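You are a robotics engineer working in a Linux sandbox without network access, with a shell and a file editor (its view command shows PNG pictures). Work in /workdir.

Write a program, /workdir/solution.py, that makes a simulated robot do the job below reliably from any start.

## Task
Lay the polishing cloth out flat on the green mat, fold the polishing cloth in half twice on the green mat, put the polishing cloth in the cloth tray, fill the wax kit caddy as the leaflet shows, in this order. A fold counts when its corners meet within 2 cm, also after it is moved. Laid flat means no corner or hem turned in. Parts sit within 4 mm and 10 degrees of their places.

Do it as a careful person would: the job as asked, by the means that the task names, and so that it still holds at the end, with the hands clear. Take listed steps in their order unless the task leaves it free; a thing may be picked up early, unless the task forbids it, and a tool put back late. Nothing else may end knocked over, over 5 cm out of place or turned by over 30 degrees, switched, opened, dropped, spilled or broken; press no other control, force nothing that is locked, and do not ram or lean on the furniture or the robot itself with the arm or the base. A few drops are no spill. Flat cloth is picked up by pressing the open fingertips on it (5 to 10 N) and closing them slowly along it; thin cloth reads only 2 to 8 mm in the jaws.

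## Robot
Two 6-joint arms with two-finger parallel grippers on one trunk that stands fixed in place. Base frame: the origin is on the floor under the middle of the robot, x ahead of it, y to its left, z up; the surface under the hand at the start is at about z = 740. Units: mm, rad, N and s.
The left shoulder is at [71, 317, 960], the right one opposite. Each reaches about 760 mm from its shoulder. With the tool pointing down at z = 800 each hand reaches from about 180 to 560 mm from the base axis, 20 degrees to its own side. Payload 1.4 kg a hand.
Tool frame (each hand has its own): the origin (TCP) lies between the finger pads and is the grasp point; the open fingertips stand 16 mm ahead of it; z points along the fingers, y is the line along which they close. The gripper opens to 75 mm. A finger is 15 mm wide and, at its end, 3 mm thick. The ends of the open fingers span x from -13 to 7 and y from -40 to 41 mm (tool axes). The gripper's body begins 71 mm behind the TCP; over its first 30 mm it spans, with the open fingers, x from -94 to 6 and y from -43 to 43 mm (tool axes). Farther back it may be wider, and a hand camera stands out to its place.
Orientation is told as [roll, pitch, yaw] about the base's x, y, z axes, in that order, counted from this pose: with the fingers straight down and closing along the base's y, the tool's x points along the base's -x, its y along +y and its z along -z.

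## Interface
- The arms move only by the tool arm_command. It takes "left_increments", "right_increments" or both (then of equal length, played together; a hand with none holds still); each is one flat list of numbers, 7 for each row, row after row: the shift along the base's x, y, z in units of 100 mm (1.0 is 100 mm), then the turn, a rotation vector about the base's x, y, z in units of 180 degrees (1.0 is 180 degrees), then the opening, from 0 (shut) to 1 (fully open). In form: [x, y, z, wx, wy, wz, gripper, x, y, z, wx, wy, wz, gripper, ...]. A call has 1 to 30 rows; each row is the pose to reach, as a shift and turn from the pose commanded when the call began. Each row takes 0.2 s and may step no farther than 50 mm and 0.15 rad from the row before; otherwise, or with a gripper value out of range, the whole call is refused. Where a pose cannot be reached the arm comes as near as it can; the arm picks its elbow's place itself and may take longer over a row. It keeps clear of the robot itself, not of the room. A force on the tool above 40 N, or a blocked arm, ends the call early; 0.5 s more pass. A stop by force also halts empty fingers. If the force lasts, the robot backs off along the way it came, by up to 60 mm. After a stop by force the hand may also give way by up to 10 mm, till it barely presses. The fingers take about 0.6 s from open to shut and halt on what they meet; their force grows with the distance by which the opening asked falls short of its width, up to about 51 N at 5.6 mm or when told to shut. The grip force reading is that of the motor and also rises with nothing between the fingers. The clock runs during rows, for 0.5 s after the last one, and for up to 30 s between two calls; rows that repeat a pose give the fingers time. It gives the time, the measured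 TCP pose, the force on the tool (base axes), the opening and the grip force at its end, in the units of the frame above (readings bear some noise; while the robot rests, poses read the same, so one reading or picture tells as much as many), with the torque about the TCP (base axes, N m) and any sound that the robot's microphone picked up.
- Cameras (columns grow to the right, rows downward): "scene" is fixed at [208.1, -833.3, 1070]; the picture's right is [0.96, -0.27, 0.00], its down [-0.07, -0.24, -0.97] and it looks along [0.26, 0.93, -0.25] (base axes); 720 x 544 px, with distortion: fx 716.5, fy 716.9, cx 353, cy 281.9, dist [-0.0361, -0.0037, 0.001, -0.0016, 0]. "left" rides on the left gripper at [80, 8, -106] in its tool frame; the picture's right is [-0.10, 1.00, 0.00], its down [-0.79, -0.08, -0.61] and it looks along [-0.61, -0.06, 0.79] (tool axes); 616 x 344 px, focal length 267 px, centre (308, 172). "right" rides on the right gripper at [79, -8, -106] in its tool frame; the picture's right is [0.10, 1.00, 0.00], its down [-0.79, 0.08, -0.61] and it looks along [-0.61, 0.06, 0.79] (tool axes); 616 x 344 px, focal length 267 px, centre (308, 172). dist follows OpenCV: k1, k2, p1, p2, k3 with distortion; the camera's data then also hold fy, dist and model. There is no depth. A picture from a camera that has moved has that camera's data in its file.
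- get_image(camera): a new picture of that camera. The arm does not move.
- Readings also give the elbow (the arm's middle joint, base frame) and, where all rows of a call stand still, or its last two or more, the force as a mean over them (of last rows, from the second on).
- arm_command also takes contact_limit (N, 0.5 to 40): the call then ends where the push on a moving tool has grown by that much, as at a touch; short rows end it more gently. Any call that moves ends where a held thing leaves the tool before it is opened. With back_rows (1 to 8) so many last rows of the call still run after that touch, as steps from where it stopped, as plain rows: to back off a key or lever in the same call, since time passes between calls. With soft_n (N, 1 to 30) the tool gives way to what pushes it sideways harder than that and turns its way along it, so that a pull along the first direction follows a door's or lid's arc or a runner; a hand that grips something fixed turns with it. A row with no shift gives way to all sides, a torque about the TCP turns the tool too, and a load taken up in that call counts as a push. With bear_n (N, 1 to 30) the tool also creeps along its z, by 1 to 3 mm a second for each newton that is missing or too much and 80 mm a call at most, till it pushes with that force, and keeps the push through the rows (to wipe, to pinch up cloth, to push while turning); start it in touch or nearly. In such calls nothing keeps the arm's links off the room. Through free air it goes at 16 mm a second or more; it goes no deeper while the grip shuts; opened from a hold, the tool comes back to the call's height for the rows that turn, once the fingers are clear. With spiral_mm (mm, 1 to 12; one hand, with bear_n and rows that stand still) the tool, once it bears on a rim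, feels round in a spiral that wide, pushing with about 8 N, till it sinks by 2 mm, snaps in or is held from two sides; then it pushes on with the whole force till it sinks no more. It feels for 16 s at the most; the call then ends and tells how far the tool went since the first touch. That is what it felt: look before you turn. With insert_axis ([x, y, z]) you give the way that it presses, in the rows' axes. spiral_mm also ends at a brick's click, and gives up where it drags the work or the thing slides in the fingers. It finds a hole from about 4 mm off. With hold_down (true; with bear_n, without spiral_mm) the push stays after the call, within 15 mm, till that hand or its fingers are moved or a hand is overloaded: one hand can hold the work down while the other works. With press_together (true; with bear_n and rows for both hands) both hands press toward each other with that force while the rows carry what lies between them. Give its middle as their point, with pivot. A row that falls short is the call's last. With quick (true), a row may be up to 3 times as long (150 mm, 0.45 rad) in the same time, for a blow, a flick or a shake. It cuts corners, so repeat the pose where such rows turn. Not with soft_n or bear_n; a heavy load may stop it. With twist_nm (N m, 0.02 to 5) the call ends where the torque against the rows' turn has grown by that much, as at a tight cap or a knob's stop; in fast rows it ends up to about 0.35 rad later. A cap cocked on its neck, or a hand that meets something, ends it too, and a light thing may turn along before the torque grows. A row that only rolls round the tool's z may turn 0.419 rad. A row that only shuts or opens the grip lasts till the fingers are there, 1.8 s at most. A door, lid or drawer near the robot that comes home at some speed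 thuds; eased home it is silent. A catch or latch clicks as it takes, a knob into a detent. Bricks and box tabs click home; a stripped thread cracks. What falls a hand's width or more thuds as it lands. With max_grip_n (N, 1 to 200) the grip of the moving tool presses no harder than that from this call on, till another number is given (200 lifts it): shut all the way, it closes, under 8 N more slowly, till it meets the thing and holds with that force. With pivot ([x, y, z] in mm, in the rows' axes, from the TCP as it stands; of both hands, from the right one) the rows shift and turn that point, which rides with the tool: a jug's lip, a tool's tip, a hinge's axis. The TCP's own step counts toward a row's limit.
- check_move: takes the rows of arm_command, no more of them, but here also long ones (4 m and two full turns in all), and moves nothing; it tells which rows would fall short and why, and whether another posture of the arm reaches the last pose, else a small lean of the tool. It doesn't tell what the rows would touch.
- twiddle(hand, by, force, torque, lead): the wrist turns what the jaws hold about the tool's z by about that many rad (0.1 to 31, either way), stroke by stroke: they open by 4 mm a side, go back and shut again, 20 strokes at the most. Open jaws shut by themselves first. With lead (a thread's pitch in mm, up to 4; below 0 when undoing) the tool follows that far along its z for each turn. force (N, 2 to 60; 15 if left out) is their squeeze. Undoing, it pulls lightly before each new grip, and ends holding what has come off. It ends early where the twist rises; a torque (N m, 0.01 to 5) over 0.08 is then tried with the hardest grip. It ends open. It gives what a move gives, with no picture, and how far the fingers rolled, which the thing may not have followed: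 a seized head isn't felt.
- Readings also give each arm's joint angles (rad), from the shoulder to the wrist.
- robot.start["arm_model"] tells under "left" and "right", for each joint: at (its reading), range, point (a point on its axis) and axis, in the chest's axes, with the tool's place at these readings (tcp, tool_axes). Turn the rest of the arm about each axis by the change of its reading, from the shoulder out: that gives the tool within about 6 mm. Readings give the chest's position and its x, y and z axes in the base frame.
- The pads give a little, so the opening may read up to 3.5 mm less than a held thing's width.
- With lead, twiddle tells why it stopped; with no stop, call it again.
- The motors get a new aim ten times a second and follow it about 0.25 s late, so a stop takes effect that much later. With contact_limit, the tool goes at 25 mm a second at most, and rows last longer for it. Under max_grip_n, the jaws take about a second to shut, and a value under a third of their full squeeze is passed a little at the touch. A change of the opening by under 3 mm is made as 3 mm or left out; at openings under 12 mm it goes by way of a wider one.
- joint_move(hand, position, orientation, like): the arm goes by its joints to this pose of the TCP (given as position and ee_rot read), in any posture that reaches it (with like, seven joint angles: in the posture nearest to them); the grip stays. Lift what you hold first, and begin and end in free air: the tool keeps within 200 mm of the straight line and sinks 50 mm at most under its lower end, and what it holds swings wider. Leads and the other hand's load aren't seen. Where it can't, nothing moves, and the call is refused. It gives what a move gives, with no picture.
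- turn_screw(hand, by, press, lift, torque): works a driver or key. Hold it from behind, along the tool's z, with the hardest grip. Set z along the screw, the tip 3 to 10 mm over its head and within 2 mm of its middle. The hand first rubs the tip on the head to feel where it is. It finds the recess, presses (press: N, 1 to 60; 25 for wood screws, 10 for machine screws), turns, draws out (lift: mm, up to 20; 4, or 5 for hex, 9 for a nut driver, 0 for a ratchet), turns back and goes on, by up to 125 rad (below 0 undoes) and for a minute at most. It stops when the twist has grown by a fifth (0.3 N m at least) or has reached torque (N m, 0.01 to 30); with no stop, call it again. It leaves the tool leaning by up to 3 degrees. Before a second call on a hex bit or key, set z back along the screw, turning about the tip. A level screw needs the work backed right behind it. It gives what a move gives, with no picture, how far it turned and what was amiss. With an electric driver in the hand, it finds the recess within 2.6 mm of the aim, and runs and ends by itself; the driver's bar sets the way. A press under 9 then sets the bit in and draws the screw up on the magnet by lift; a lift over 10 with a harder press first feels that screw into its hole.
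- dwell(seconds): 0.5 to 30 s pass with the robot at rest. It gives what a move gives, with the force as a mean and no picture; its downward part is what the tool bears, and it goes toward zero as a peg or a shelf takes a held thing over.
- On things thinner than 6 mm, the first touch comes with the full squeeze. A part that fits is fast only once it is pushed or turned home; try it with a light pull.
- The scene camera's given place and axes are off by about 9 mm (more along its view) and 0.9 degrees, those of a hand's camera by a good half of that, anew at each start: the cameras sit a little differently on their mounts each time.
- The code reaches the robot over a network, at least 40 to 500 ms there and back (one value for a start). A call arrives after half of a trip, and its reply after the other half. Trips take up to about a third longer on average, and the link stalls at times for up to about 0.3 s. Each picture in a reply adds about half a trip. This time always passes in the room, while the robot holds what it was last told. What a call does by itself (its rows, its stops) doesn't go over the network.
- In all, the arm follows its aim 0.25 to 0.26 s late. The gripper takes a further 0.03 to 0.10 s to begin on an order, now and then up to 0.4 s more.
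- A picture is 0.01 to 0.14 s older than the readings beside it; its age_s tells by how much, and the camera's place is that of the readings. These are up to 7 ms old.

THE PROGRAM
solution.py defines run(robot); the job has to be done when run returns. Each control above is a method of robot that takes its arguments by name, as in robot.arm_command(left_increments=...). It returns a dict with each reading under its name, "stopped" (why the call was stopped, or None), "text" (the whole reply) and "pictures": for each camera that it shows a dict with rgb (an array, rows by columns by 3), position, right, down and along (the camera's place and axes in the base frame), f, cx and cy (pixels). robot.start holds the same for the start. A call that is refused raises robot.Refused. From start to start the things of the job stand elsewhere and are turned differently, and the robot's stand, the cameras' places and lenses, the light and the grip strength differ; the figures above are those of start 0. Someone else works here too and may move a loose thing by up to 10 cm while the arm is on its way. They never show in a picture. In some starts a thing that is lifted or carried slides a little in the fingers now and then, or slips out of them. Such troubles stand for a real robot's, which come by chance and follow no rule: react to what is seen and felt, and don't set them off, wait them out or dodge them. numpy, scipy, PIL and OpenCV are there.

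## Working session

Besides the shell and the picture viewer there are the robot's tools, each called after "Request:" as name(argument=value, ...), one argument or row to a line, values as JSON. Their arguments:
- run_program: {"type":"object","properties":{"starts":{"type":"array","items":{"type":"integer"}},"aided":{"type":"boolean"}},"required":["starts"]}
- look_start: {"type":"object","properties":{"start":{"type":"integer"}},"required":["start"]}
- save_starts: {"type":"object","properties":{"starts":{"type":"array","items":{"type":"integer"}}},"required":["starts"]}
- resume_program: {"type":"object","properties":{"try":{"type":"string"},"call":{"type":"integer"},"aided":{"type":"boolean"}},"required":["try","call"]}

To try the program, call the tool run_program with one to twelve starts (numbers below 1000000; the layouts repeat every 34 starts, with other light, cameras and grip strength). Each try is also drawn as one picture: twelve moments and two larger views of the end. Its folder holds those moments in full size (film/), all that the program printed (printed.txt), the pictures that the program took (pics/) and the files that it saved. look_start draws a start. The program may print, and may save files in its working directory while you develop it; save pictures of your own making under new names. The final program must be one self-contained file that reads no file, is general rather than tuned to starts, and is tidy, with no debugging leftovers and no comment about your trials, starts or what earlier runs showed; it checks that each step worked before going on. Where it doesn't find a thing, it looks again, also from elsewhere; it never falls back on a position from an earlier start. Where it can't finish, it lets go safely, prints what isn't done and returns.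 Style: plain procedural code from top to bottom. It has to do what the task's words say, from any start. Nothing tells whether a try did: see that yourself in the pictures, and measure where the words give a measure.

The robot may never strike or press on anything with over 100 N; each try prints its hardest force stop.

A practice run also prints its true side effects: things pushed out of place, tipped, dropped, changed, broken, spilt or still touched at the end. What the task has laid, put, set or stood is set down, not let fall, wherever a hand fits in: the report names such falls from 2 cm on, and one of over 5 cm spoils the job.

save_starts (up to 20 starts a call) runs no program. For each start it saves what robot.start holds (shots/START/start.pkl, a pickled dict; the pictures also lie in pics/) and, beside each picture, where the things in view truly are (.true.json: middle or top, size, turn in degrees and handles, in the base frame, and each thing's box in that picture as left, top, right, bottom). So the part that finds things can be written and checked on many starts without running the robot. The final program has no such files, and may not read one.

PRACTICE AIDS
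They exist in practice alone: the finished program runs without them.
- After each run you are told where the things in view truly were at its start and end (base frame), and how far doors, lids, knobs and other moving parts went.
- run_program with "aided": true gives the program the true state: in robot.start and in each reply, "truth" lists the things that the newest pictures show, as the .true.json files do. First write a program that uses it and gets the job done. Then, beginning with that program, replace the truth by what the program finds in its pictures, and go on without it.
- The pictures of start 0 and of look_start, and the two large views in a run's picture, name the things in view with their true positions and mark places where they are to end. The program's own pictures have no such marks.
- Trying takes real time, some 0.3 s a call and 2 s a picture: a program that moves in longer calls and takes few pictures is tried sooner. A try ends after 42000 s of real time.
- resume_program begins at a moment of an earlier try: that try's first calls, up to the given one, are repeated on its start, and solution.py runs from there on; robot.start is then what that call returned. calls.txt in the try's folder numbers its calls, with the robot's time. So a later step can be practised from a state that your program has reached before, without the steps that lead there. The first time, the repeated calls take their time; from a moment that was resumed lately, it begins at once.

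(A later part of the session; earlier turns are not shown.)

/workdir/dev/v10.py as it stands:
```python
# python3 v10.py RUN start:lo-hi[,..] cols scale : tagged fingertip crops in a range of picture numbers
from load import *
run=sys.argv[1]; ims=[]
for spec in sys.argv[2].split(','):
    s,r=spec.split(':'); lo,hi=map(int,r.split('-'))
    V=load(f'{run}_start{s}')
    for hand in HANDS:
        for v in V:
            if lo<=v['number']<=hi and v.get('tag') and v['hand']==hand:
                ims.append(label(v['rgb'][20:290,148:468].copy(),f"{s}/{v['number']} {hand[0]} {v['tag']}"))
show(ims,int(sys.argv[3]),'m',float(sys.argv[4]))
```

```bash
cd /workdir; cat src/p6_fold.py; cat dev/e19.py
```

```text
# ---------------------------------------------------------------- folding and stowing the cloth

def frame_of(outline, near=None):
    """The middle of a nearly oblong outline, and its axis that lies nearest to a way or to the mat's x."""
    corners = fit_rectangle(outline)
    sides = unit(np.roll(corners, -1, 0) - corners)
    return corners.mean(0), sides[np.argmax(sides @ (mat_way(0) if near is None else near))]


def border(outline, point, way):
    """Where a ray from a point inside leaves the outline."""
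    along, aside = (outline - point) @ way, np.abs((outline - point) @ across(way))
    return point + way * np.mean(along[np.argsort(aside + 1000 * (along < 0))[:10]])


def edge_shift(hand, point, inward):
    """How far inward from a point the hand's own camera sees the cloth begin."""
    view, steps = look(hand), np.arange(-30, 30, 0.5)
    view["tag"] = "edge"  #DEV
    points = at_height(point + steps[:, None] * inward + np.arange(-44, 45, 4)[:, None, None] * across(inward), MAT_Z + 1)
    colours, seen = sample(view["soft"], np.clip(project(view, points), -9, 9999)), sees(view, points)
    rows, first = np.arange(len(points)), np.argmax(seen & (colours[..., 0] > 1.3 * colours[..., 1]), 1)
    shifts = steps[first[(first > 5) & seen[rows, first - 5]]]
    log("EDGE", hand, shifts)  #DEV
    return np.median(shifts) if len(shifts) > 2 else 0.0


def press_at_edge(hand, plan, edge, inward, bite):
    """Press with the fingertips that far inside an edge, guided by the hand's camera. Gives the plan as corrected, or None."""
    corner = plan["axes"].T @ (at_height(plan["point"], MAT_Z + 2.5) - plan["place"])
    plan = shifted(plan, edge + bite * inward - plan["point"])
    miss = 0.0
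    if not state["push"][hand].any():
        if not hover(hand, plan):
            return None
        miss = -edge_shift(hand, edge, inward)
    for share in (1.0, 0.8, 0.7):
        plan = shifted(plan, -share * miss * inward)
        if not press({hand: plan}, PINCH_PUSH, 99):
            return None
        place, axes = tool_pose(hand)
        miss = ((place + axes @ corner)[:2] - edge) @ inward - edge_shift(hand, edge, inward) - bite
        log("BITE", hand, miss + bite, "aside", ((place + axes @ corner)[:2] - edge) @ across(inward))  #DEV
        if abs(miss) < 1 + bite / 4:
            break
    return plan


def shifted(plan, shift):
    return dict(plan, place=plan["place"] + at_height(shift, 0), point=plan["point"] + shift)


def edge_options(hand, edge, inward, bite, rise, changes, later=()):
    """Grips that close across an edge, with the outer fingertip on the mat and the inner one higher by rise."""
    lean = spun(rise / RIDGE_OPENING * at_height(-across(inward), 0))
    plans = pinch_options(hand, edge + (bite - RIDGE_OPENING / 2) * inward, bearing(inward), changes, later)
    plans = [dict(plan, axes=lean @ plan["axes"], place=plan["place"] + TIP_AHEAD * (plan["axes"] - lean @ plan["axes"])[:, 2] + (rise / 2 - 2) * UP)
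             for plan in plans]
    plans = [dict(plan, q=motor_angles(hand, plan["place"], plan["axes"])) for plan in plans]
    return [plan for plan in plans if slack(plan["q"]) > 0.01 and slack(motor_angles(hand, plan["place"] + 45 * UP, plan["axes"])) > 0.01]


def crosswise_pair(hem, crease, drag):
    """Pinches at both ends of a folded strip's short middle line, after one hand has dragged it by the hem; or None."""
    inward, pairs = unit(crease - hem), []
    closing = bearing(inward) + np.pi / 2
    for outer in HANDS:
        firsts = {(round(plan["yaw"], 3), plan["tilt"]): plan for plan in pinch_options(outer, hem + 5 * inward, closing, np.zeros(1), opening=WIDE_RIDGE)}
        dragged = [dict(plan, first=firsts[round(plan["yaw"], 3), plan["tilt"]])
                   for plan in pinch_options(outer, hem + (5 - drag) * inward, closing, np.zeros(1), opening=20.0)
                   if (round(plan["yaw"], 3), plan["tilt"]) in firsts and -plan["axes"][:2, 2] @ inward < -0.25]
        pair = dragged and best_pair({outer: dragged, OTHER[outer]: pinch_options(OTHER[outer], crease - (drag + 12) * inward, closing, leeway(7.5), opening=WIDE_RIDGE, alone=True)}, 200)
        if pair:
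            pairs.append(dict(pair, outer=outer))
    return min(pairs, key=lambda pair: pair["cost"], default=None)


def forward(way):
    """A way or its opposite, whichever leads away from the robot."""
    return way * np.sign(way[0])


def strip_place():
    """The middle of the once folded cloth, and the way across it, at which both hands can best work on it."""
    best = (np.inf, None, None)
    for degrees, sign, x in itertools.product((52, 128, 40, 140, 64, 116, 26, 154), (-1, 1), (0, 20, -20, 40)):
        way = mat_way(sign * degrees * DEG)
        room = MAT_HALF + 3 - np.abs(way) * SHORT / 4 - np.abs(across(way)) * LONG / 2
        for y in np.linspace(-room[1], room[1], 1 + int(room[1] // 16)):
            middle, cost = from_local("mat", (x, y)), max(abs(x) - room[0], 0) / 30
            laying = {hand: pinch_options(hand, middle + (SHORT / 4 - 15) * way + side * (LONG / 2 - 16) * across(forward(way)), bearing(way), leeway(15))
                      for hand, side in zip(HANDS, (1, -1)) if cost + 1 < best[0]}
            if not (laying and all(laying.values())):
                continue
            shifts = [within_reach({hand: at_height(plans[0]["point"] - behind * way, MAT_Z + height) for hand, plans in laying.items()},
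                                   {hand: plans[0]["axes"] for hand, plans in laying.items()}, way, most)
                      for behind, height, most in ((235, 170, 60), (120, 90, 20), (65, 46, 20))]
            if None in shifts:
                continue
            cost += 0.4 * sum(plans[0]["cost"] for plans in laying.values()) + np.abs(shifts).sum() / 60
            pair = cost + 0.8 < best[0] and crosswise_pair(middle - SHORT / 4 * way, middle + SHORT / 4 * way, state["drag"])
            if pair and cost + pair["cost"] < best[0]:
                best = (cost + pair["cost"], middle, way)
    if best[1] is None:
        raise GiveUp("there is no place to fold the cloth")
    log("ACT strip", best[0])  #DEV
    return best[1:]


def topple(way):
    """Open the hands and stroke their ridges over, so that the crease lies flat."""
    hands = list(state["holding"])
    rows = {hand: motor_angles(hand, goal_pose(hand)[0] + at_height(np.outer([4, 8, 12, 22, 32], way), [0, 1, 2, 4, 7]), goal_pose(hand)[1]) for hand in hands}
    if min(min(slack(q).min(), clearance(hand, q, 30.0, ("arm",)).min()) for hand, q in rows.items()) > 0:
        play(rows, {hand: np.array([8.0, 16, 24]) for hand in hands})


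def fold_lengthwise(outline, place, way):
    """Pinch both ends of the long middle line, so that the halves hang side by side, and lay them down at a place."""
    middle, ahead = frame_of(outline)
    turning, options, ends = wrapped(bearing(forward(way)) - bearing(ahead)), {}, {}
    for hand, sign in zip(HANDS, (1, -1)):
        inside = middle + sign * (LONG / 2 - 28) * across(ahead)
        point = (border(outline, inside, ahead) + border(outline, inside, -ahead)) / 2
        point = border(outline, point, sign * across(ahead)) - sign * 16 * across(ahead)
        ends[hand] = place + (SHORT / 4 - 20) * way + sign * (LONG / 2 - 14) * across(forward(way))
        options[hand] = pinch_options(hand, point, bearing(ahead), leeway(15), [(ends[hand], turning)], 46.0)
    pair = best_pair(options)
    if pair is None:
        return False
    axes = {hand: tool_turn(plan["yaw"] + turning) for hand, plan in pair["plans"].items()}
    log("ACT fold", pair["cost"], to_local("mat", place), bearing(way) / DEG)  #DEV
    held = pinch(pair["plans"], within=2.2) and lift_and_lay(laying_stops(ends, axes, way, SHORT / 2 - 22, 115, ((67, 30), (9, 26), (0, 5))), axes)
    if held:
        topple(way)
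    let_go(opening=24.0)
    return held


def second_lay(plans, inward, span, holder):
    """Where and which way the hands can best lay down the twice folded cloth: their last places and axes, and the way."""
    best = (np.inf,)
    for degrees, x, y in itertools.product(np.arange(-165, 181, 15), (0, -35, 35, -70, 70), (0, -35, 35, -70, 70, 105)):
        way = mat_way(degrees * DEG)
        end = from_local("mat", (x, y)) + 85 * way
        line = across(way) * np.sign(across(way) @ inward)
        turning = wrapped(bearing(line) - bearing(inward))
        corners = end + np.array([[20, 75], [20, -75], [-160, 75], [-160, -75], [-230, 60], [-230, -60]]) @ [way, line]
        cost = 0.3 * abs(turning) + 0.5 * wrapped((degrees + 90) * DEG) ** 2 + length((x, y)) / 300
        if np.any(np.abs(to_local("mat", corners)) > MAT_HALF - np.array([3, 3, 3, 3, -10, -10])[:, None]) or cost > best[0]:
            continue
        ends = {holder: end + span / 2 * line, OTHER[holder]: end - span / 2 * line}
        axes, q = {hand: tool_turn(plan["yaw"] + turning, plan["tilt"]) for hand, plan in plans.items()}, {}
        for hand in HANDS:
            points = at_height(ends[hand] - np.outer([-5, 120, 245], way), MAT_Z + TIP_AHEAD + np.array([5, 89, 175]))
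            options, costs = tilted_postures(hand, points, leaning(hand, points, axes[hand]))
            q[hand], cost = options[np.arange(3), np.argmin(costs, 1)], cost + costs.min(1) @ (1, 0.3, 0.3)
        cost += np.nan_to_num(np.maximum(22 - arms_gap("left", q["left"], q["right"]), 0)) @ (1, 0.5, 0.5) / 50
        if cost < best[0]:
            best = (cost, ends, axes, way)
    if len(best) == 1:
        raise GiveUp("there is no place to lay down the folded cloth")
    log("ACT lay2", best[0], to_local("mat", sum(best[1].values()) / 2), bearing(best[3]) / DEG)  #DEV
    return best[1:]


def fold_crosswise(outline, way):
    """Pinch both ends of the strip's short middle line, hang it, and lay it down sideways.

    Dragged by its crease the strip buckles along that line, so that both layers stand up at the hems.
    """
    middle, inward = frame_of(outline, way)
    middle = (border(outline, middle - 40 * inward, across(inward)) + border(outline, middle - 40 * inward, -across(inward))) / 2
    hem, crease = border(outline, middle, -inward), border(outline, middle, inward)
    pair = crosswise_pair(hem, crease, state["drag"])
    if pair is None:
        return False
    plans, outer, holder = pair["plans"], pair["outer"], OTHER[pair["outer"]]
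    log("ACT fold2", outer, pair["cost"], [(hand[0], int(plan["change"] / DEG), int(plan["yaw"] / DEG), int(plan["tilt"] / DEG), "camera in %.1f lean in %.1f" % (plan["axes"][:2, 0] @ inward, -plan["axes"][:2, 2] @ inward)) for hand, plan in pair["plans"].items()])  #DEV
    park(holder)
    plan = press_at_edge(outer, plans[outer]["first"], hem, inward, 12.0)
    if not plan:
        return False
    hem = plan["point"] - 12 * inward
    slide_pressing({outer: state["back"] * inward}, BRUSH_PUSH)
    ease_off()
    plan = press_at_edge(outer, plan, hem, inward, 4.0)
    if not (plan and pick_up({outer: plan}, 4.0)):
        return False
    cloth_truth("hem")  #DEV
    if jaw_width(outer) < 4.5:
        plan = shifted(plan, 13 * inward)
        play({}, {outer: [8, 16, 24, 30]})
        look(outer)["tag"] = "loose"  #DEV
        slide(outer, plan["place"] + 5 * UP, step=5)
        look(outer)["tag"] = "deeper"  #DEV
        pick_up({outer: plan}, 2.0, 0.0)
    start = goal_pose(outer)[0]
    carry({outer: [start + at_height(-state["drag"] * inward, state["rise"])]}, 9)
    cloth_truth("dragged")  #DEV
    look(outer)["tag"] = "dragged"  #DEV
    edge = hem + (SHORT / 2 - state["drag"] - 4) * inward
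    plan = shifted(plans[holder], edge - 12 * inward - plans[holder]["point"])
    if not hover(holder, plan):
        return False
    plan = shifted(plan, -edge_shift(holder, edge, -inward) * inward)
    state["holding"][holder] = plan
    slide(holder, plan["place"] + 5 * UP, step=12)
    settle([holder])
    look(holder)["tag"] = "around"  #DEV
    if not pick_up({holder: plan}, 4.0, 0.0):
        let_go([holder], WIDE_RIDGE)
        plan = press_at_edge(holder, plan, edge, -inward, 6.0)
        if not (plan and pick_up({holder: plan}, 4.0)):
            return False
    cloth_truth("rim")  #DEV
    span = length((goal_pose("left")[0] - goal_pose("right")[0])[:2])
    log("ACT span", span)  #DEV
    ends, axes, way = second_lay(plans, inward, span, holder)
    state["fold way"] = way
    held = lift_and_lay(laying_stops(ends, axes, way, LONG / 2 - 25, 90, ((55, 32), (9, 28), (0, 9))), axes)
    if held and state["topple"]:
        topple(way)
    let_go(opening=26.0)
    return held


def towed(start, way, centre):
    """Points for a hand that tows the folded cloth from a start to lie round a centre, and the bearing of the cloth at each."""
    end = centre + 75 * unit(centre - start)
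    for _ in range(4):
        share = np.linspace(0, 1, 41)[1:, None]
        points = (1 - share) ** 2 * start + 2 * share * (1 - share) * (start + 45 * way) + share ** 2 * end
        tail, ways = start - 120 * way, []
        for point in points:
            ways.append(unit(point - tail))
            tail = point - 120 * ways[-1]
        end = centre + 82 * ways[-1]
    return points, bearing(np.array(ways))


def stow(outline):
    """Take the folded cloth by its last crease and tow it over the rim into the tray, so that its layers stay together."""
    centre, hand = state["fixtures"]["tray"][0][:2], "right"
    middle, ahead = frame_of(outline, state["fold way"])
    edge = border(outline, middle, ahead)
    points, bearings = towed(edge - 10 * ahead, ahead, centre)
    turning = wrapped(bearings[-1] - bearing(ahead))
    park(OTHER[hand])
    for bite, rise, push, shift in state["scoops"]:
        if rise:
            plans = edge_options(hand, edge, -ahead, bite, rise, leeway(15), [(points[-1], turning)])
            if not (plans and hover(hand, plans[0])):
                continue
            plan = dict(shifted(plans[0], -edge_shift(hand, edge, -ahead) * ahead), shift=at_height(-shift * ahead, 0 if shift else -rise / 2))
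            taken = pinch({hand: plan}, 15.0, 4.0, push) and jaw_width(hand) > 4.5
        else:
            plans = pinch_options(hand, edge - bite * ahead, bearing(ahead) + np.pi / 2, leeway(15), [(points[-1], turning)])
            plan = plans and press_at_edge(hand, plans[0], edge, -ahead, bite)
            taken = plan and pick_up({hand: plan}, 15.0)
        log("ACT stow", bite, rise, turning / DEG, bool(taken))  #DEV
        if taken:
            break
        let_go(opening=RIDGE_OPENING)
    else:
        return False
    cloth_truth("taken")  #DEV
    run = np.r_[0, np.cumsum(length(np.diff(points, axis=0)))]
    rises = np.minimum(np.minimum(20 + 1.3 * run, state["stow lift"]), 12 + 1.1 * (run[-1] - run))
    points = at_height(points, MAT_Z + TIP_AHEAD + rises)
    axes = {hand: turn(2, turning) @ plan["axes"]}
    carry({hand: points[:22]}, 14, {hand: turn(2, wrapped(bearings[21] - bearing(ahead))) @ plan["axes"]}, ("tray",))
    cloth_truth("lifted")  #DEV
    look(hand)["tag"] = "lifted"  #DEV
    held = carry({hand: points[22:]}, 14, axes, ("tray",)) and holds()
    cloth_truth("held")  #DEV
    look(hand)["tag"] = "held"  #DEV
    let_go(opening=26.0, ignore=("tray",))
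    return held


def attempt(name, step, *arguments):
    try:
        done = step(*arguments)
    except GiveUp as e:
        log("TROUBLE", e)
        done = False
    let_go()
    log("DONE", name, done)
    return done


def params(k):
    state.update({"topple": 0, "back": 13, "drag": 20.0, "rise": 20.0, "scoops": ((8, 0, 8.0, 0), (12, 0, 8.0, 0)), "stow lift": 85})


STARTS = []


def run(robot):
    resume(robot)
    try:
        params(0)
        attempt("fold2", fold_crosswise, state["outline"], mat_way(-140 * DEG))
        outline, tips = survey_cloth()
        lies_flat(outline)
    except Exception as e:
        import traceback
        log("GIVEUP", traceback.format_exc())
    finally:
        dump()
```

```bash
cd /workdir; cat src/p5_cloth.py
```

```text
# ---------------------------------------------------------------- pinching and laying the cloth

def pinch_options(hand, points, closing, changes, later=(), opening=RIDGE_OPENING, alone=False):
    """Ways to gather a ridge round a point, with the jaws closing along a bearing or changed from it; the best first.

    later lists where the hand is to go with the cloth and by how much it is to turn it till then.
    """
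    index, flip, tilt = combinations(np.arange(len(changes)), [0, np.pi], np.arange(-40, 43, 4) * DEG)
    change, point = changes[index], np.broadcast_to(points, (len(changes), 2))[index]
    yaw = closing + change + flip - np.pi / 2
    axes = tool_turn(yaw, tilt)
    places = at_height(point, MAT_Z + 2.5) - apply(axes, np.c_[5.5 * np.clip(tilt * 20, -1, 1), 0 * tilt, 0 * tilt + TIP_AHEAD])
    q = np.array([motor_angles(hand, places + rise * UP, axes) for rise in (0, 45)])
    cost = 0.7 * np.abs(tilt) + np.abs(change) * (opening > 0) + 0.15 * np.abs(q[0, :, 5])
    for xy, turning in later:
        cost += 1.5 / len(later) * np.maximum(np.abs(wrapped(yaw + turning - bearing(xy - SHOULDER[hand][:2]))) - 1.75, 0)
    usable = np.nonzero((slack(q).min(0) > 0.01) & (slack(q[0] + yielding(hand, q[0], -PINCH_PUSH * UP)) > -0.02))[0]
    gap = np.zeros(0)
    if len(usable):
        gap = clearance(hand, q[:, usable], opening + 8, ("arm",)).min(0)
        if OTHER[hand] in state["holding"] and not alone:
            gap = np.minimum(gap, arms_gap(hand, q[:, usable], state["goal"][OTHER[hand]]).min(0))
    cost[usable] += np.maximum(25 - gap, 0) / 25
    return [{"cost": cost[k], "point": point[k], "place": places[k], "axes": axes[k], "opening": opening, "yaw": yaw[k], "tilt": tilt[k],
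             "change": change[k],  #DEV
             "q": q[0, k], "fingers": point[k] + np.outer([-opening / 2, opening / 2], heading(closing + change[k]))}
            for k in sorted(usable[gap > 6], key=lambda k: cost[k])]


def leeway(degrees):
    return np.arange(-degrees, degrees + 1, 7.5) * DEG


def best_pair(options, count=40):
    """The best pinches for both hands that leave a gap between the arms, and their cost; or None."""
    left, right = (options[hand][:count] for hand in HANDS)
    if not left or not right:
        return None
    gap = arms_gap("left", np.array([plan["q"] for plan in left])[:, None], np.array([plan["q"] for plan in right]))
    cost = np.add.outer([plan["cost"] for plan in left], [plan["cost"] for plan in right]) + np.maximum(25 - gap, 0) / 25
    i, j = np.unravel_index(np.argmin(np.where(gap > 3, cost, np.inf)), cost.shape)
    return {"cost": cost[i, j], "plans": {"left": left[i], "right": right[j]}} if gap[i, j] > 3 else None


def hover(hand, plan):
    return travel(hand, motor_angles(hand, plan["place"] + 40 * UP, plan["axes"]), plan["opening"])


def rows_over(hand, place, axes):
    """Rows to just above a place; fingertips that press first rise straight up, so as not to drag the cloth."""
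    start, first = state["goal"][hand], np.zeros((0, 6))
    if state["push"][hand].any():
        position, held = goal_pose(hand)
        first = motor_angles(hand, position + np.outer([0, 7, 13], UP), held)
        start = first[-1]
    return np.vstack([first, line_rows(hand, start, place + 12 * UP, axes, 16)])


def press(plans, push, within=9.0):
    """Set the fingertips down on the cloth, and once more if they come to stand too far from their places."""
    for hand in sorted(plans, key=lambda name: name != near_hand()):
        plan = state["holding"][hand] = plans[hand]
        if length(goal_pose(hand)[0] - plan["place"]) > 45 and not hover(hand, plan):
            return False
    aims = {hand: plan["place"] for hand, plan in plans.items()}
    for _ in range(2):
        for _ in range(2):
            play({hand: rows_over(hand, aim, plans[hand]["axes"]) for hand, aim in aims.items()})
            astray = [hand for hand in aims if length(tool_pose(hand)[0] - goal_pose(hand)[0]) > 8]
            if not astray:
                break
            log("ASTRAY", astray)  #DEV
            for hand in astray:
                command_afresh(hand)
        settle(aims, 1.5, 2)
        play({hand: motor_angles(hand, *straight(goal_pose(hand), (aim, plans[hand]["axes"]), 2)) for hand, aim in aims.items()},
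             rest=2, push=push * np.array([0, 0.2, 0.6, 1]))
        misses = {hand: at_height(tool_pose(hand)[0] - plans[hand]["place"], 0) for hand in aims}
        aims = {hand: aims[hand] - 0.6 * miss for hand, miss in misses.items() if length(miss) > within}
        if not aims:
            break
    for hand in plans:  #DEV
        look(hand)["tag"] = "pinch"  #DEV
    return True


def gather(plans, push):
    """Close the pressing fingers slowly along the cloth, with a plan's shift if it has one. Gives the hands' last poses."""
    poses = {hand: (goal_pose(hand)[0] + plan.get("shift", 0), plan["axes"]) for hand, plan in plans.items()}
    for _ in range(3):
        counts = {hand: max(int(jaw_width(hand) / 3.9), 1) for hand in plans}
        if play({hand: motor_angles(hand, *straight(goal_pose(hand), poses[hand], count)) for hand, count in counts.items()},
                {hand: np.linspace(jaw_width(hand), 0, count + 1)[1:] for hand, count in counts.items()},
                rest=3, push=push * (1 + 0.05 * (-1) ** np.arange(max(counts.values()) + 3))):
            break
    return poses


def pinch(plans, lift=25.0, within=9.0, push=PINCH_PUSH):
    return press(plans, push, within) and pick_up(plans, lift, push)


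def pick_up(plans, lift, push=PINCH_PUSH):
    """Gather a ridge between the pressing fingers and lift it a little. Tells whether every hand holds cloth."""
    play({hand: motor_angles(hand, place + np.outer([0, 0.4, 1], lift * UP), axes) for hand, (place, axes) in gather(plans, push).items()})
    for hand in list(plans) * state.get("detail", 0):  #DEV
        look(hand)["tag"] = "lifted"  #DEV
    log("PINCHED", [(hand, jaw_width(hand), int(plan["change"] / DEG), int(plan["yaw"] / DEG), int(plan["tilt"] / DEG)) for hand, plan in plans.items()])  #DEV
    return holds()


def slide_pressing(shifts, push, opening=None):
    """Slide the pressing fingertips along the mat, making up for what friction holds them back; they may open meanwhile."""
    poses = {hand: goal_pose(hand) for hand in shifts}
    aims = {hand: poses[hand][0] + at_height(shift, 0) for hand, shift in shifts.items()}
    ends, count = dict(aims), 7 if opening else int(max(length(shift) for shift in shifts.values()) / 9) + 2
    grips = opening and {hand: np.linspace(0, opening, count + 1)[1:] for hand in shifts}
    for _ in range(2):
        rows = {hand: motor_angles(hand, *straight(goal_pose(hand), (aim, poses[hand][1]), count)) for hand, aim in aims.items()}
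        if min(slack(q).min() for q in rows.values()) < 0 or not play(rows, grips, 0, push, {hand: 0.4 * unit(shift) for hand, shift in shifts.items()}):
            break
        short = {hand: (end - tool_pose(hand)[0])[:2] for hand, end in ends.items()}
        aims, count = {hand: aim + at_height(np.clip(short[hand], -10, 10), 0) for hand, aim in aims.items()}, 2
        if opening or max(map(length, short.values())) < 4:
            break
    for hand in shifts:  #DEV
        look(hand)["tag"] = "slid"  #DEV


def ease_off():
    play({hand: read_angles(hand) for hand in state["holding"]}, rest=1, push=0.3 * BRUSH_PUSH)


def holds():
    return all(jaw_width(hand) > 0.6 for hand in state["holding"])


def let_go(hands=HANDS, opening=40.0, ignore=()):
    """Open those of the hands that hold the cloth and draw them up."""
    hands = [hand for hand in hands if hand in state["holding"]]
    if not hands:
        return
    if any(state["grip"][hand] < opening for hand in hands):
        play({}, {hand: opening * np.array([0.3, 0.6, 1]) for hand in hands})
    for hand in hands * state.get("detail", 0):  #DEV
        look(hand)["tag"] = "opened"  #DEV
    carry({hand: [goal_pose(hand)[0] + 75 * UP] for hand in hands}, 20, ignore=ignore)
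    for hand in hands:
        del state["holding"][hand]


def mat_way(angle):
    return heading(errors_of("mat")[2] + angle)


def laying_stops(ends, axes, way, hang, drag, finish=((45, 30), (9, 26), (0, 5))):
    """The hands' points for laying a hanging cloth down along a way, shifted along it where reach demands.

    The lower hem touches down while gliding, so that it trails and does not roll under.
    """
    stops, shifts = [], []
    for behind, height in ((hang + drag, hang + 35), (hang + drag, hang + 10), (hang + drag / 2, hang - 13),
                           (hang / 2 + drag / 2, hang / 2 + 10), *finish):
        points = {hand: at_height(end - behind * way, MAT_Z + TIP_AHEAD + height) for hand, end in ends.items()}
        beyond = np.maximum(to_local("mat", np.array(list(points.values()))).max(0) - MAT_HALF - 5, 0)
        points = {hand: point - turn(2, errors_of("mat")[2]) @ at_height(beyond, 0) for hand, point in points.items()}
        shifts.append(within_reach(points, axes, way) or 0.0)
        stops.append({hand: point + shifts[-1] * at_height(way, 0) for hand, point in points.items()})
    log("shifts", shifts)  #DEV
    return stops


def lift_and_lay(stops, axes):
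    """Lift the pinched cloth till it hangs free and lay it down through the stops. Tells whether it is still held."""
    top = stops[0]
    rise = {hand: at_height(0.6 * goal_pose(hand)[0] + 0.4 * top[hand], 0.3 * goal_pose(hand)[0][2] + 0.7 * top[hand][2]) for hand in top}
    carry({hand: [rise[hand], top[hand]] for hand in top}, 30, axes)
    state.get("detail", 0) and cloth_truth("hanging")  #DEV
    laid = carry({hand: [stop[hand] for stop in stops[1:]] for hand in top}, 22, axes)
    cloth_truth("held")  #DEV
    for hand in list(top) * state.get("detail", 0):  #DEV
        look(hand)["tag"] = "held"  #DEV
    return laid and holds()


def brush(points, shifts):
    """Press the shut fingers of both hands on points of the cloth and slide them. Tells whether that was in reach."""
    options = {}
    for hand in HANDS:
        plans = pinch_options(hand, points[hand], 0.0, leeway(90)[::2], opening=0.0)
        if not plans:
            return False
        beyond = at_height(shifts[hand] + 5 * unit(shifts[hand]), 0)
        ends = motor_angles(hand, np.array([plan["place"] for plan in plans]) + beyond, np.array([plan["axes"] for plan in plans]))
        gaps = clearance(hand, ends, 8.0, ("arm",))
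        options[hand] = sorted((dict(plan, cost=plan["cost"] + 2 * abs(plan["tilt"]) + max(25 - gap, 0) / 25) for plan, end, gap in zip(plans, ends, gaps)
                                if slack(end) > 0.01 and gap > 10 and abs(plan["tilt"]) < 30 * DEG), key=lambda plan: plan["cost"])
    pair = best_pair(options)
    if pair is None:
        return False
    log("ACT brush", [to_local("mat", point) for point in points.values()], shifts, [(int(plan["yaw"] / DEG), int(plan["tilt"] / DEG)) for plan in pair["plans"].values()])  #DEV
    if press(pair["plans"], BRUSH_PUSH, 5.0):
        slide_pressing(shifts, BRUSH_PUSH)
        ease_off()
    let_go(opening=0.0)
    return True


# ---------------------------------------------------------------- spreading the cloth

def flaw(tip):
    """How unlike a true corner of the cloth a tip looks."""
    return max(0, tip["angle"] - 95 * DEG) / (12 * DEG) + max(0, 85 * DEG - tip["angle"]) / (30 * DEG) + min(tip["crooked"], 5) / 4


def later_turns(course, toward):
    return [(xy, facing - toward[name]) for name, (xy, facing) in course.items()]


def tail_options(hand, tip, course, deeper):
    """Ridges that lead into a gathered tip of the cloth.

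    course tells, for each coming lay, where the hand is to go and to which bearing the cloth is to stretch from it.
    """
    toward = {"tail": bearing(-tip["out"])}
    return [dict(plan, toward=toward) for plan in pinch_options(hand, tip["xy"] - (TIP_INSET + deeper) * tip["out"],
                                                                toward["tail"] + np.pi / 2, leeway(90), later_turns(course, toward))]


def corner_options(hand, tip, guide, course, deeper):
    """Ridges along the long hem, which leaves the corner more nearly along guide, with both fingertips just inside."""
    hem, edge = tip["sides"][np.argsort(-tip["sides"] @ guide)]
    inward = unit([edge - (edge @ hem) * hem, hem - (edge @ hem) * edge])
    closing, changes = bearing(inward[0]), leeway(90)
    toward = {"hem": bearing(hem), "diagonal": bearing(2 * hem + edge)}
    depths = (FLAP + deeper, EDGE + deeper) + RIDGE_OPENING / 2 * np.abs(heading(closing + changes) @ inward.T)
    plans = pinch_options(hand, tip["xy"] + depths @ np.linalg.inv(inward).T, closing, changes, later_turns(course, toward))
    return [dict(plan, toward=toward, lost=np.max((plan["fingers"] - tip["xy"]) @ np.array([hem, edge]).T, 0)) for plan in plans]


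def take_tip(hand, tips, options):
    """Pinch the first of the tips that is in reach; after a miss look again and go further inside. Tells whether that worked."""
    for deeper in (0.0, 5.0, 10.0):
        for tip in tips:
            plans = options(tip, deeper)
            if plans:
                break
        else:
            return False
        log("ACT take", hand, to_local("mat", tip["xy"]))  #DEV
        if pinch({hand: plans[0]}):
            return True
        let_go([hand])
        if not holds():
            return False
        tips = sorted(survey(hand, tip["xy"], 90, 300)[1], key=lambda other: 15 * flaw(other) + length(other["xy"] - tip["xy"]))
    return False


def course_of(name, middle, way, span):
    """For each hand its end of a span that lies across a way, and the bearing from there to the other hand."""
    line = across(way) * np.sign(way @ mat_way(0))
    return {hand: {name: (middle + sign * span / 2 * line, bearing(-sign * line))} for hand, sign in zip(HANDS, (1, -1))}


def lay(courses, way, hang, drag, **finish):
    """Hang the cloth from the hands, turn it as their courses tell, and lay it down along a way."""
    ends, axes = {}, {}
    for hand, course in courses.items():
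        grip = state["holding"][hand]
        (ends[hand], turning), = later_turns(course, grip["toward"])
        axes[hand] = tool_turn(grip["yaw"] + turning)
    log("LAY", [to_local("mat", end) for end in ends.values()])  #DEV
    return lift_and_lay(laying_stops(ends, axes, way, hang, drag, **finish), axes)


def near_x(least):
    """The mat's x nearest to the robot at which a hand can still pinch."""
    return max(least, 265 - errors_of("mat")[0])


def triangle_place(depth):
    """Where the middle of the fold is to lie, and the way to lay it, so that both hands reach peaks that deep behind it."""
    y = errors_of("mat")[1]
    way = mat_way(np.sign(y) * np.interp(abs(y), (50, 250), (0, 25 * DEG)))
    return from_local("mat", (near_x(-135), -np.sign(y) * np.interp(abs(y), (50, 250), (0, 85)))) + depth * way, way


def draw_out(outline, tips):
    """Drag the cloth by one tip after the other, till it hangs by a corner and trails the opposite one; take that too.

    Gives the length between the two hands, or None.
    """
    near = near_hand()
    far, side = OTHER[near], 1 if near == "left" else -1
    tail = from_local("mat", (near_x(-115), -side * np.interp(side * errors_of("mat")[1], (0, 150), (135, 165))))
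    way = unit(from_local("mat", (110, side * 195)) - tail)
    end = tail + 425 * way
    course = {"tail": (end, bearing(-way))}
    tips = sorted(tips, key=lambda tip: 40 * flaw(tip) - length(tip["xy"] - outline.mean(0)))
    for least in (420, 385, 385, 385):
        park(far)
        if not (take_tip(near, tips, lambda tip, deeper: tail_options(near, tip, course, deeper)) and lay({near: course}, way, 425, 45)):
            return None
        held = tool_pose(near)[0][:2]
        tips = sorted(survey(far, tail + 60 * way, 150, 320)[1], key=lambda tip: 10 * flaw(tip) - length(tip["xy"] - held))
        log("TAIL", [int(length(tip["xy"] - held)) for tip in tips])  #DEV
        if tips and length(tips[0]["xy"] - held) > least:
            later = course_of("tail", *triangle_place(230), 410)[far]
            taken = take_tip(far, tips[:1], lambda tip, deeper: tail_options(far, tip, later, deeper))
            return min(length(state["holding"][far]["point"] - held) + 20, DIAGONAL - 2 * TIP_INSET + 6) if taken else None
        let_go()
    return None


def peaks_among(tips, middle, way):
    """The tips that can be the free corners of a cloth folded along a diagonal, the best first."""
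    peaks = [tip for tip in tips if (middle - tip["xy"]) @ way > 85 and abs((tip["xy"] - middle) @ across(way)) < 170]
    return sorted(peaks, key=lambda tip: 20 * flaw(tip) + (tip["xy"] - middle) @ way)


def take_peaks(middle, way, courses):
    """Take both free corners of the folded triangle, the upper one first. Gives the hand that has that one, or None."""
    spot = middle - 200 * way
    park(OTHER[near_hand()])
    outline, tips, views = survey(near_hand(), spot, 160, 300)
    peaks = sorted(peaks_among(tips, middle, way)[:2], key=lambda tip: -tip["xy"] @ across(way))
    guides = {"left": -across(way), "right": across(way)}
    if len(peaks) == 2:
        traces = [hem_trace(views, outline, tip, guides[hand]) for hand, tip in zip(HANDS, peaks)]
        log("TRACES", np.array(traces) * 1000)  #DEV
        upper = "right" if traces[1] > max(1.2 * traces[0], 0.08) else "left"
        peaks = [peaks[HANDS.index(upper)]]
    elif peaks:
        upper = "left" if (peaks[0]["xy"] - middle) @ across(way) > 0 else "right"
    else:
        return None
    lower = OTHER[upper]
    park(lower)
    if not take_tip(upper, peaks, lambda tip, deeper: corner_options(upper, tip, guides[upper], {"diagonal": courses[upper]["diagonal"]}, deeper)):
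        return None
    grip = state["holding"][upper]
    depth = (middle - grip["point"]) @ way
    over = [at_height(grip["point"] + share * depth * way - aside * guides[upper], MAT_Z + rise * depth)
            for share, rise, aside in ((0.25, 0.62, 0), (0.7, 0.97, 8), (1.25, 1.0, 15))]
    carry({upper: over}, 25, {upper: tool_turn(grip["yaw"] + 0.5 * wrapped(courses[upper]["diagonal"][1] - grip["toward"]["diagonal"]))})
    peaks = peaks_among(survey(lower, spot + 25 * way - 42 * guides[lower], 135, 300)[1], middle, way)
    return upper if take_tip(lower, peaks, lambda tip, deeper: corner_options(lower, tip, guides[lower], courses[lower], deeper)) else None


def nearest_hem():
    """The mat's x nearest to the robot at which the flat cloth may begin."""
    return max(225 - errors_of("mat")[0], 3 - MAT_HALF[0])


def hem_courses(span=LONG - 20):
    x = np.clip(nearest_hem(), -155, -130) + 79
    return course_of("hem", from_local("mat", (x, np.clip(-errors_of("mat")[1] / 10, -12, 12))), -mat_way(0), span)


def lay_by_hem():
    """Lay the cloth toward the robot by the ends of a long hem, of which a flap hangs beyond the fingers.

    The hands back up as they come down, so that the flap falls outward. Then the fingers press and open,
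    which undoes the ridge, and draw the hem and the cloth taut.
    """
    span, way = LONG + 4 - sum(grip["lost"][0] for grip in state["holding"].values()), -mat_way(0)
    state["detail"] = 1  #DEV
    if not lay(hem_courses(span), way, SHORT - 61, 70, finish=((0, 42), (4, 26), (26, 3))):
        return False
    poses = {hand: goal_pose(hand) for hand in HANDS}
    tips = {hand: place[2] + TIP_AHEAD * axes[2, 2] - MAT_Z - 2.5 for hand, (place, axes) in poses.items()}
    play({hand: motor_angles(hand, place - tips[hand] * UP, axes) for hand, (place, axes) in poses.items()}, rest=2, push=BRUSH_PUSH * np.array([0.2, 0.6, 1]))
    outward = {"left": -across(way), "right": across(way)}
    slide_pressing({hand: 22 * way + 2 * outward[hand] for hand in HANDS}, BRUSH_PUSH, 44.0)
    slide_pressing({hand: 48 * way + 12 * outward[hand] for hand in HANDS}, BRUSH_PUSH)
    ease_off()
    return True


def open_up(outline, tips):
    """Find the corners of a crumpled cloth, and lay it down by a long hem. Tells whether that worked.

    Dragged by a corner the cloth trails the opposite one. Laid by these two it shows the other two as peaks,
    and laid by those it shows the first two again, now unfolded; one of each pair makes a long hem.
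    """
    span = draw_out(outline, tips)
    middle, way = triangle_place(230)
    if not (span and lay(course_of("tail", middle, way, span), way, 225, 70)):
        return False
    middle = (tool_pose("left")[0] + tool_pose("right")[0])[:2] / 2
    let_go()
    second = triangle_place(215)
    courses = {hand: {**course_of("diagonal", *second, 375)[hand], **hem_courses()[hand]} for hand in HANDS}
    free = take_peaks(middle, way, courses)
    if not free:
        return False
    span = 4 + length((LONG, SHORT) - sum(grip["lost"] for grip in state["holding"].values()))
    if not lay(course_of("diagonal", *second, span), way, 215, 70):
        return False
    middle = (tool_pose("left")[0] + tool_pose("right")[0])[:2] / 2
    guide = across(way) * (1 if free == "right" else -1)
    let_go([free])
    spot = middle - 214 * way - 90 * guide
    peaks = [tip for tip in peaks_among(survey(free, spot + 30 * way, 130, 300)[1], middle, way) if (tip["xy"] - middle) @ guide < 0]
    return take_tip(free, peaks, lambda tip, deeper: corner_options(free, tip, guide, hem_courses()[free], deeper)) and lay_by_hem()


def corners_of(outline):
    """The outline's outermost points: near left, near right, far right and far left."""
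    corners = fit_rectangle(outline)
    ahead = frame_of(outline)[1]
    return np.array([outline[np.argmax(outline @ (x * ahead + y * across(ahead)))] for x, y in ((-1, 1), (-1, -1), (1, -1), (1, 1))])


def lies_flat(outline):
    corners = corners_of(outline)
    sides, diagonals = length(np.roll(corners, -1, 0) - corners), length(corners[:2] - corners[2:])
    log("CORNERS", to_local("mat", corners).round().astype(int).tolist(), "sides", sides.round(), diagonals.round(), "area %.3f" % (area_of(outline) / (LONG * SHORT)))  #DEV
    return (np.all(sides > (LONG - 16, SHORT - 13, LONG - 16, SHORT - 13)) and diagonals.min() > DIAGONAL - 19
            and area_of(outline) > 0.955 * LONG * SHORT and np.all(np.abs(to_local("mat", corners)) < MAT_HALF + 5))


def depth_of(outline):
    """The least depth of a nearly flat cloth from its near to its far hem."""
    middle, ahead = frame_of(outline)
    return min(length(border(outline, point, ahead) - border(outline, point, -ahead)) for point in middle + np.outer([-130, 0, 130], across(ahead)))


def pull_taut(outline):
    """Slide the near corners outward till the cloth is taut and on the mat; where there is no room for that, the far ones.

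    Tells whether that was in reach.
    """
    corners, ahead = corners_of(outline), frame_of(outline)[1]
    local = to_local("mat", corners)
    missing = SHORT - np.minimum((corners[[3, 2]] - corners[:2]) @ ahead, depth_of(outline) + 8)
    room = local[:2, 0] - nearest_hem()
    aside = np.clip(0, -MAT_HALF[1] + 6 - local[:, 1].min(), MAT_HALF[1] - 6 - local[:, 1].max())
    if np.min(room - missing) > -4:
        way, ends, shifts = -1, corners[:2], np.minimum(missing + max(local[2:, 0].max() - MAT_HALF[0] + 8, 14), room + 3)
    else:
        way, ends, shifts = 1, corners[[3, 2]], np.full(2, np.max(missing - room) + 8)
    spread = np.clip((LONG - length(ends[0] - ends[1])) / 2 + 6, 0, 20)
    return brush({hand: point_inside(outline, corner - 11 * way * ahead - 20 * sign * across(ahead), 10) for hand, corner, sign in zip(HANDS, ends, (1, -1))},
                 {hand: way * shift * ahead + (aside + sign * spread) * across(ahead) for hand, shift, sign in zip(HANDS, shifts, (1, -1))})
```

```bash
cd /workdir/dev; python3 v10.py 023 5:1-40 4 1.0 2>&1 | tail -3; cp ../view/m.png ../view/a.png; cat v12.py | head -50; ls ../runs/023_start5 ../runs/023_start5/film
```

```text
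# python3 v12.py RUN s:first,... n cell : n surveys from index first on
from load import *
run=sys.argv[1]; n=int(sys.argv[3]); cell=float(sys.argv[4]); ims=[]
for spec in sys.argv[2].split(','):
    s,lo=spec.split(':'); lo=int(lo); p=f'{run}_start{s}'; V=load(p); conv=mat_offset(p); row=[]
    for k,nums in list(enumerate(state['surveys']))[lo:lo+n]:
        vs=[V[i-1] for i in nums]; im,pix=ortho(vs,cell,(195,225))
        for n_,tag,t in state.get('truths',[]):
            if n_==nums[-1]:
                for j,c in enumerate(conv(t['own_corners'])): cv2.circle(im,tp(pix(c)),3,[(255,0,255),(0,255,255),(255,255,255),(0,0,255)][j],-1)
        row.append(label(im,f'{s}.{k}'))
    ims+=row+[im*0]*(n-len(row))
show(ims,int(sys.argv[5]) if len(sys.argv)>5 else n)
../runs/023_start5:
calls.txt
film
film.png
log.txt
pics
printed.txt
solution.py
views.pkl

../runs/023_start5/film:
00_0s.png
01_24s.png
02_53s.png
03_85s.png
04_111s.png
05_143s.png
06_189s.png
07_237s.png
08_300s.png
09_404s.png
10_464s.png
11_508s.png
```

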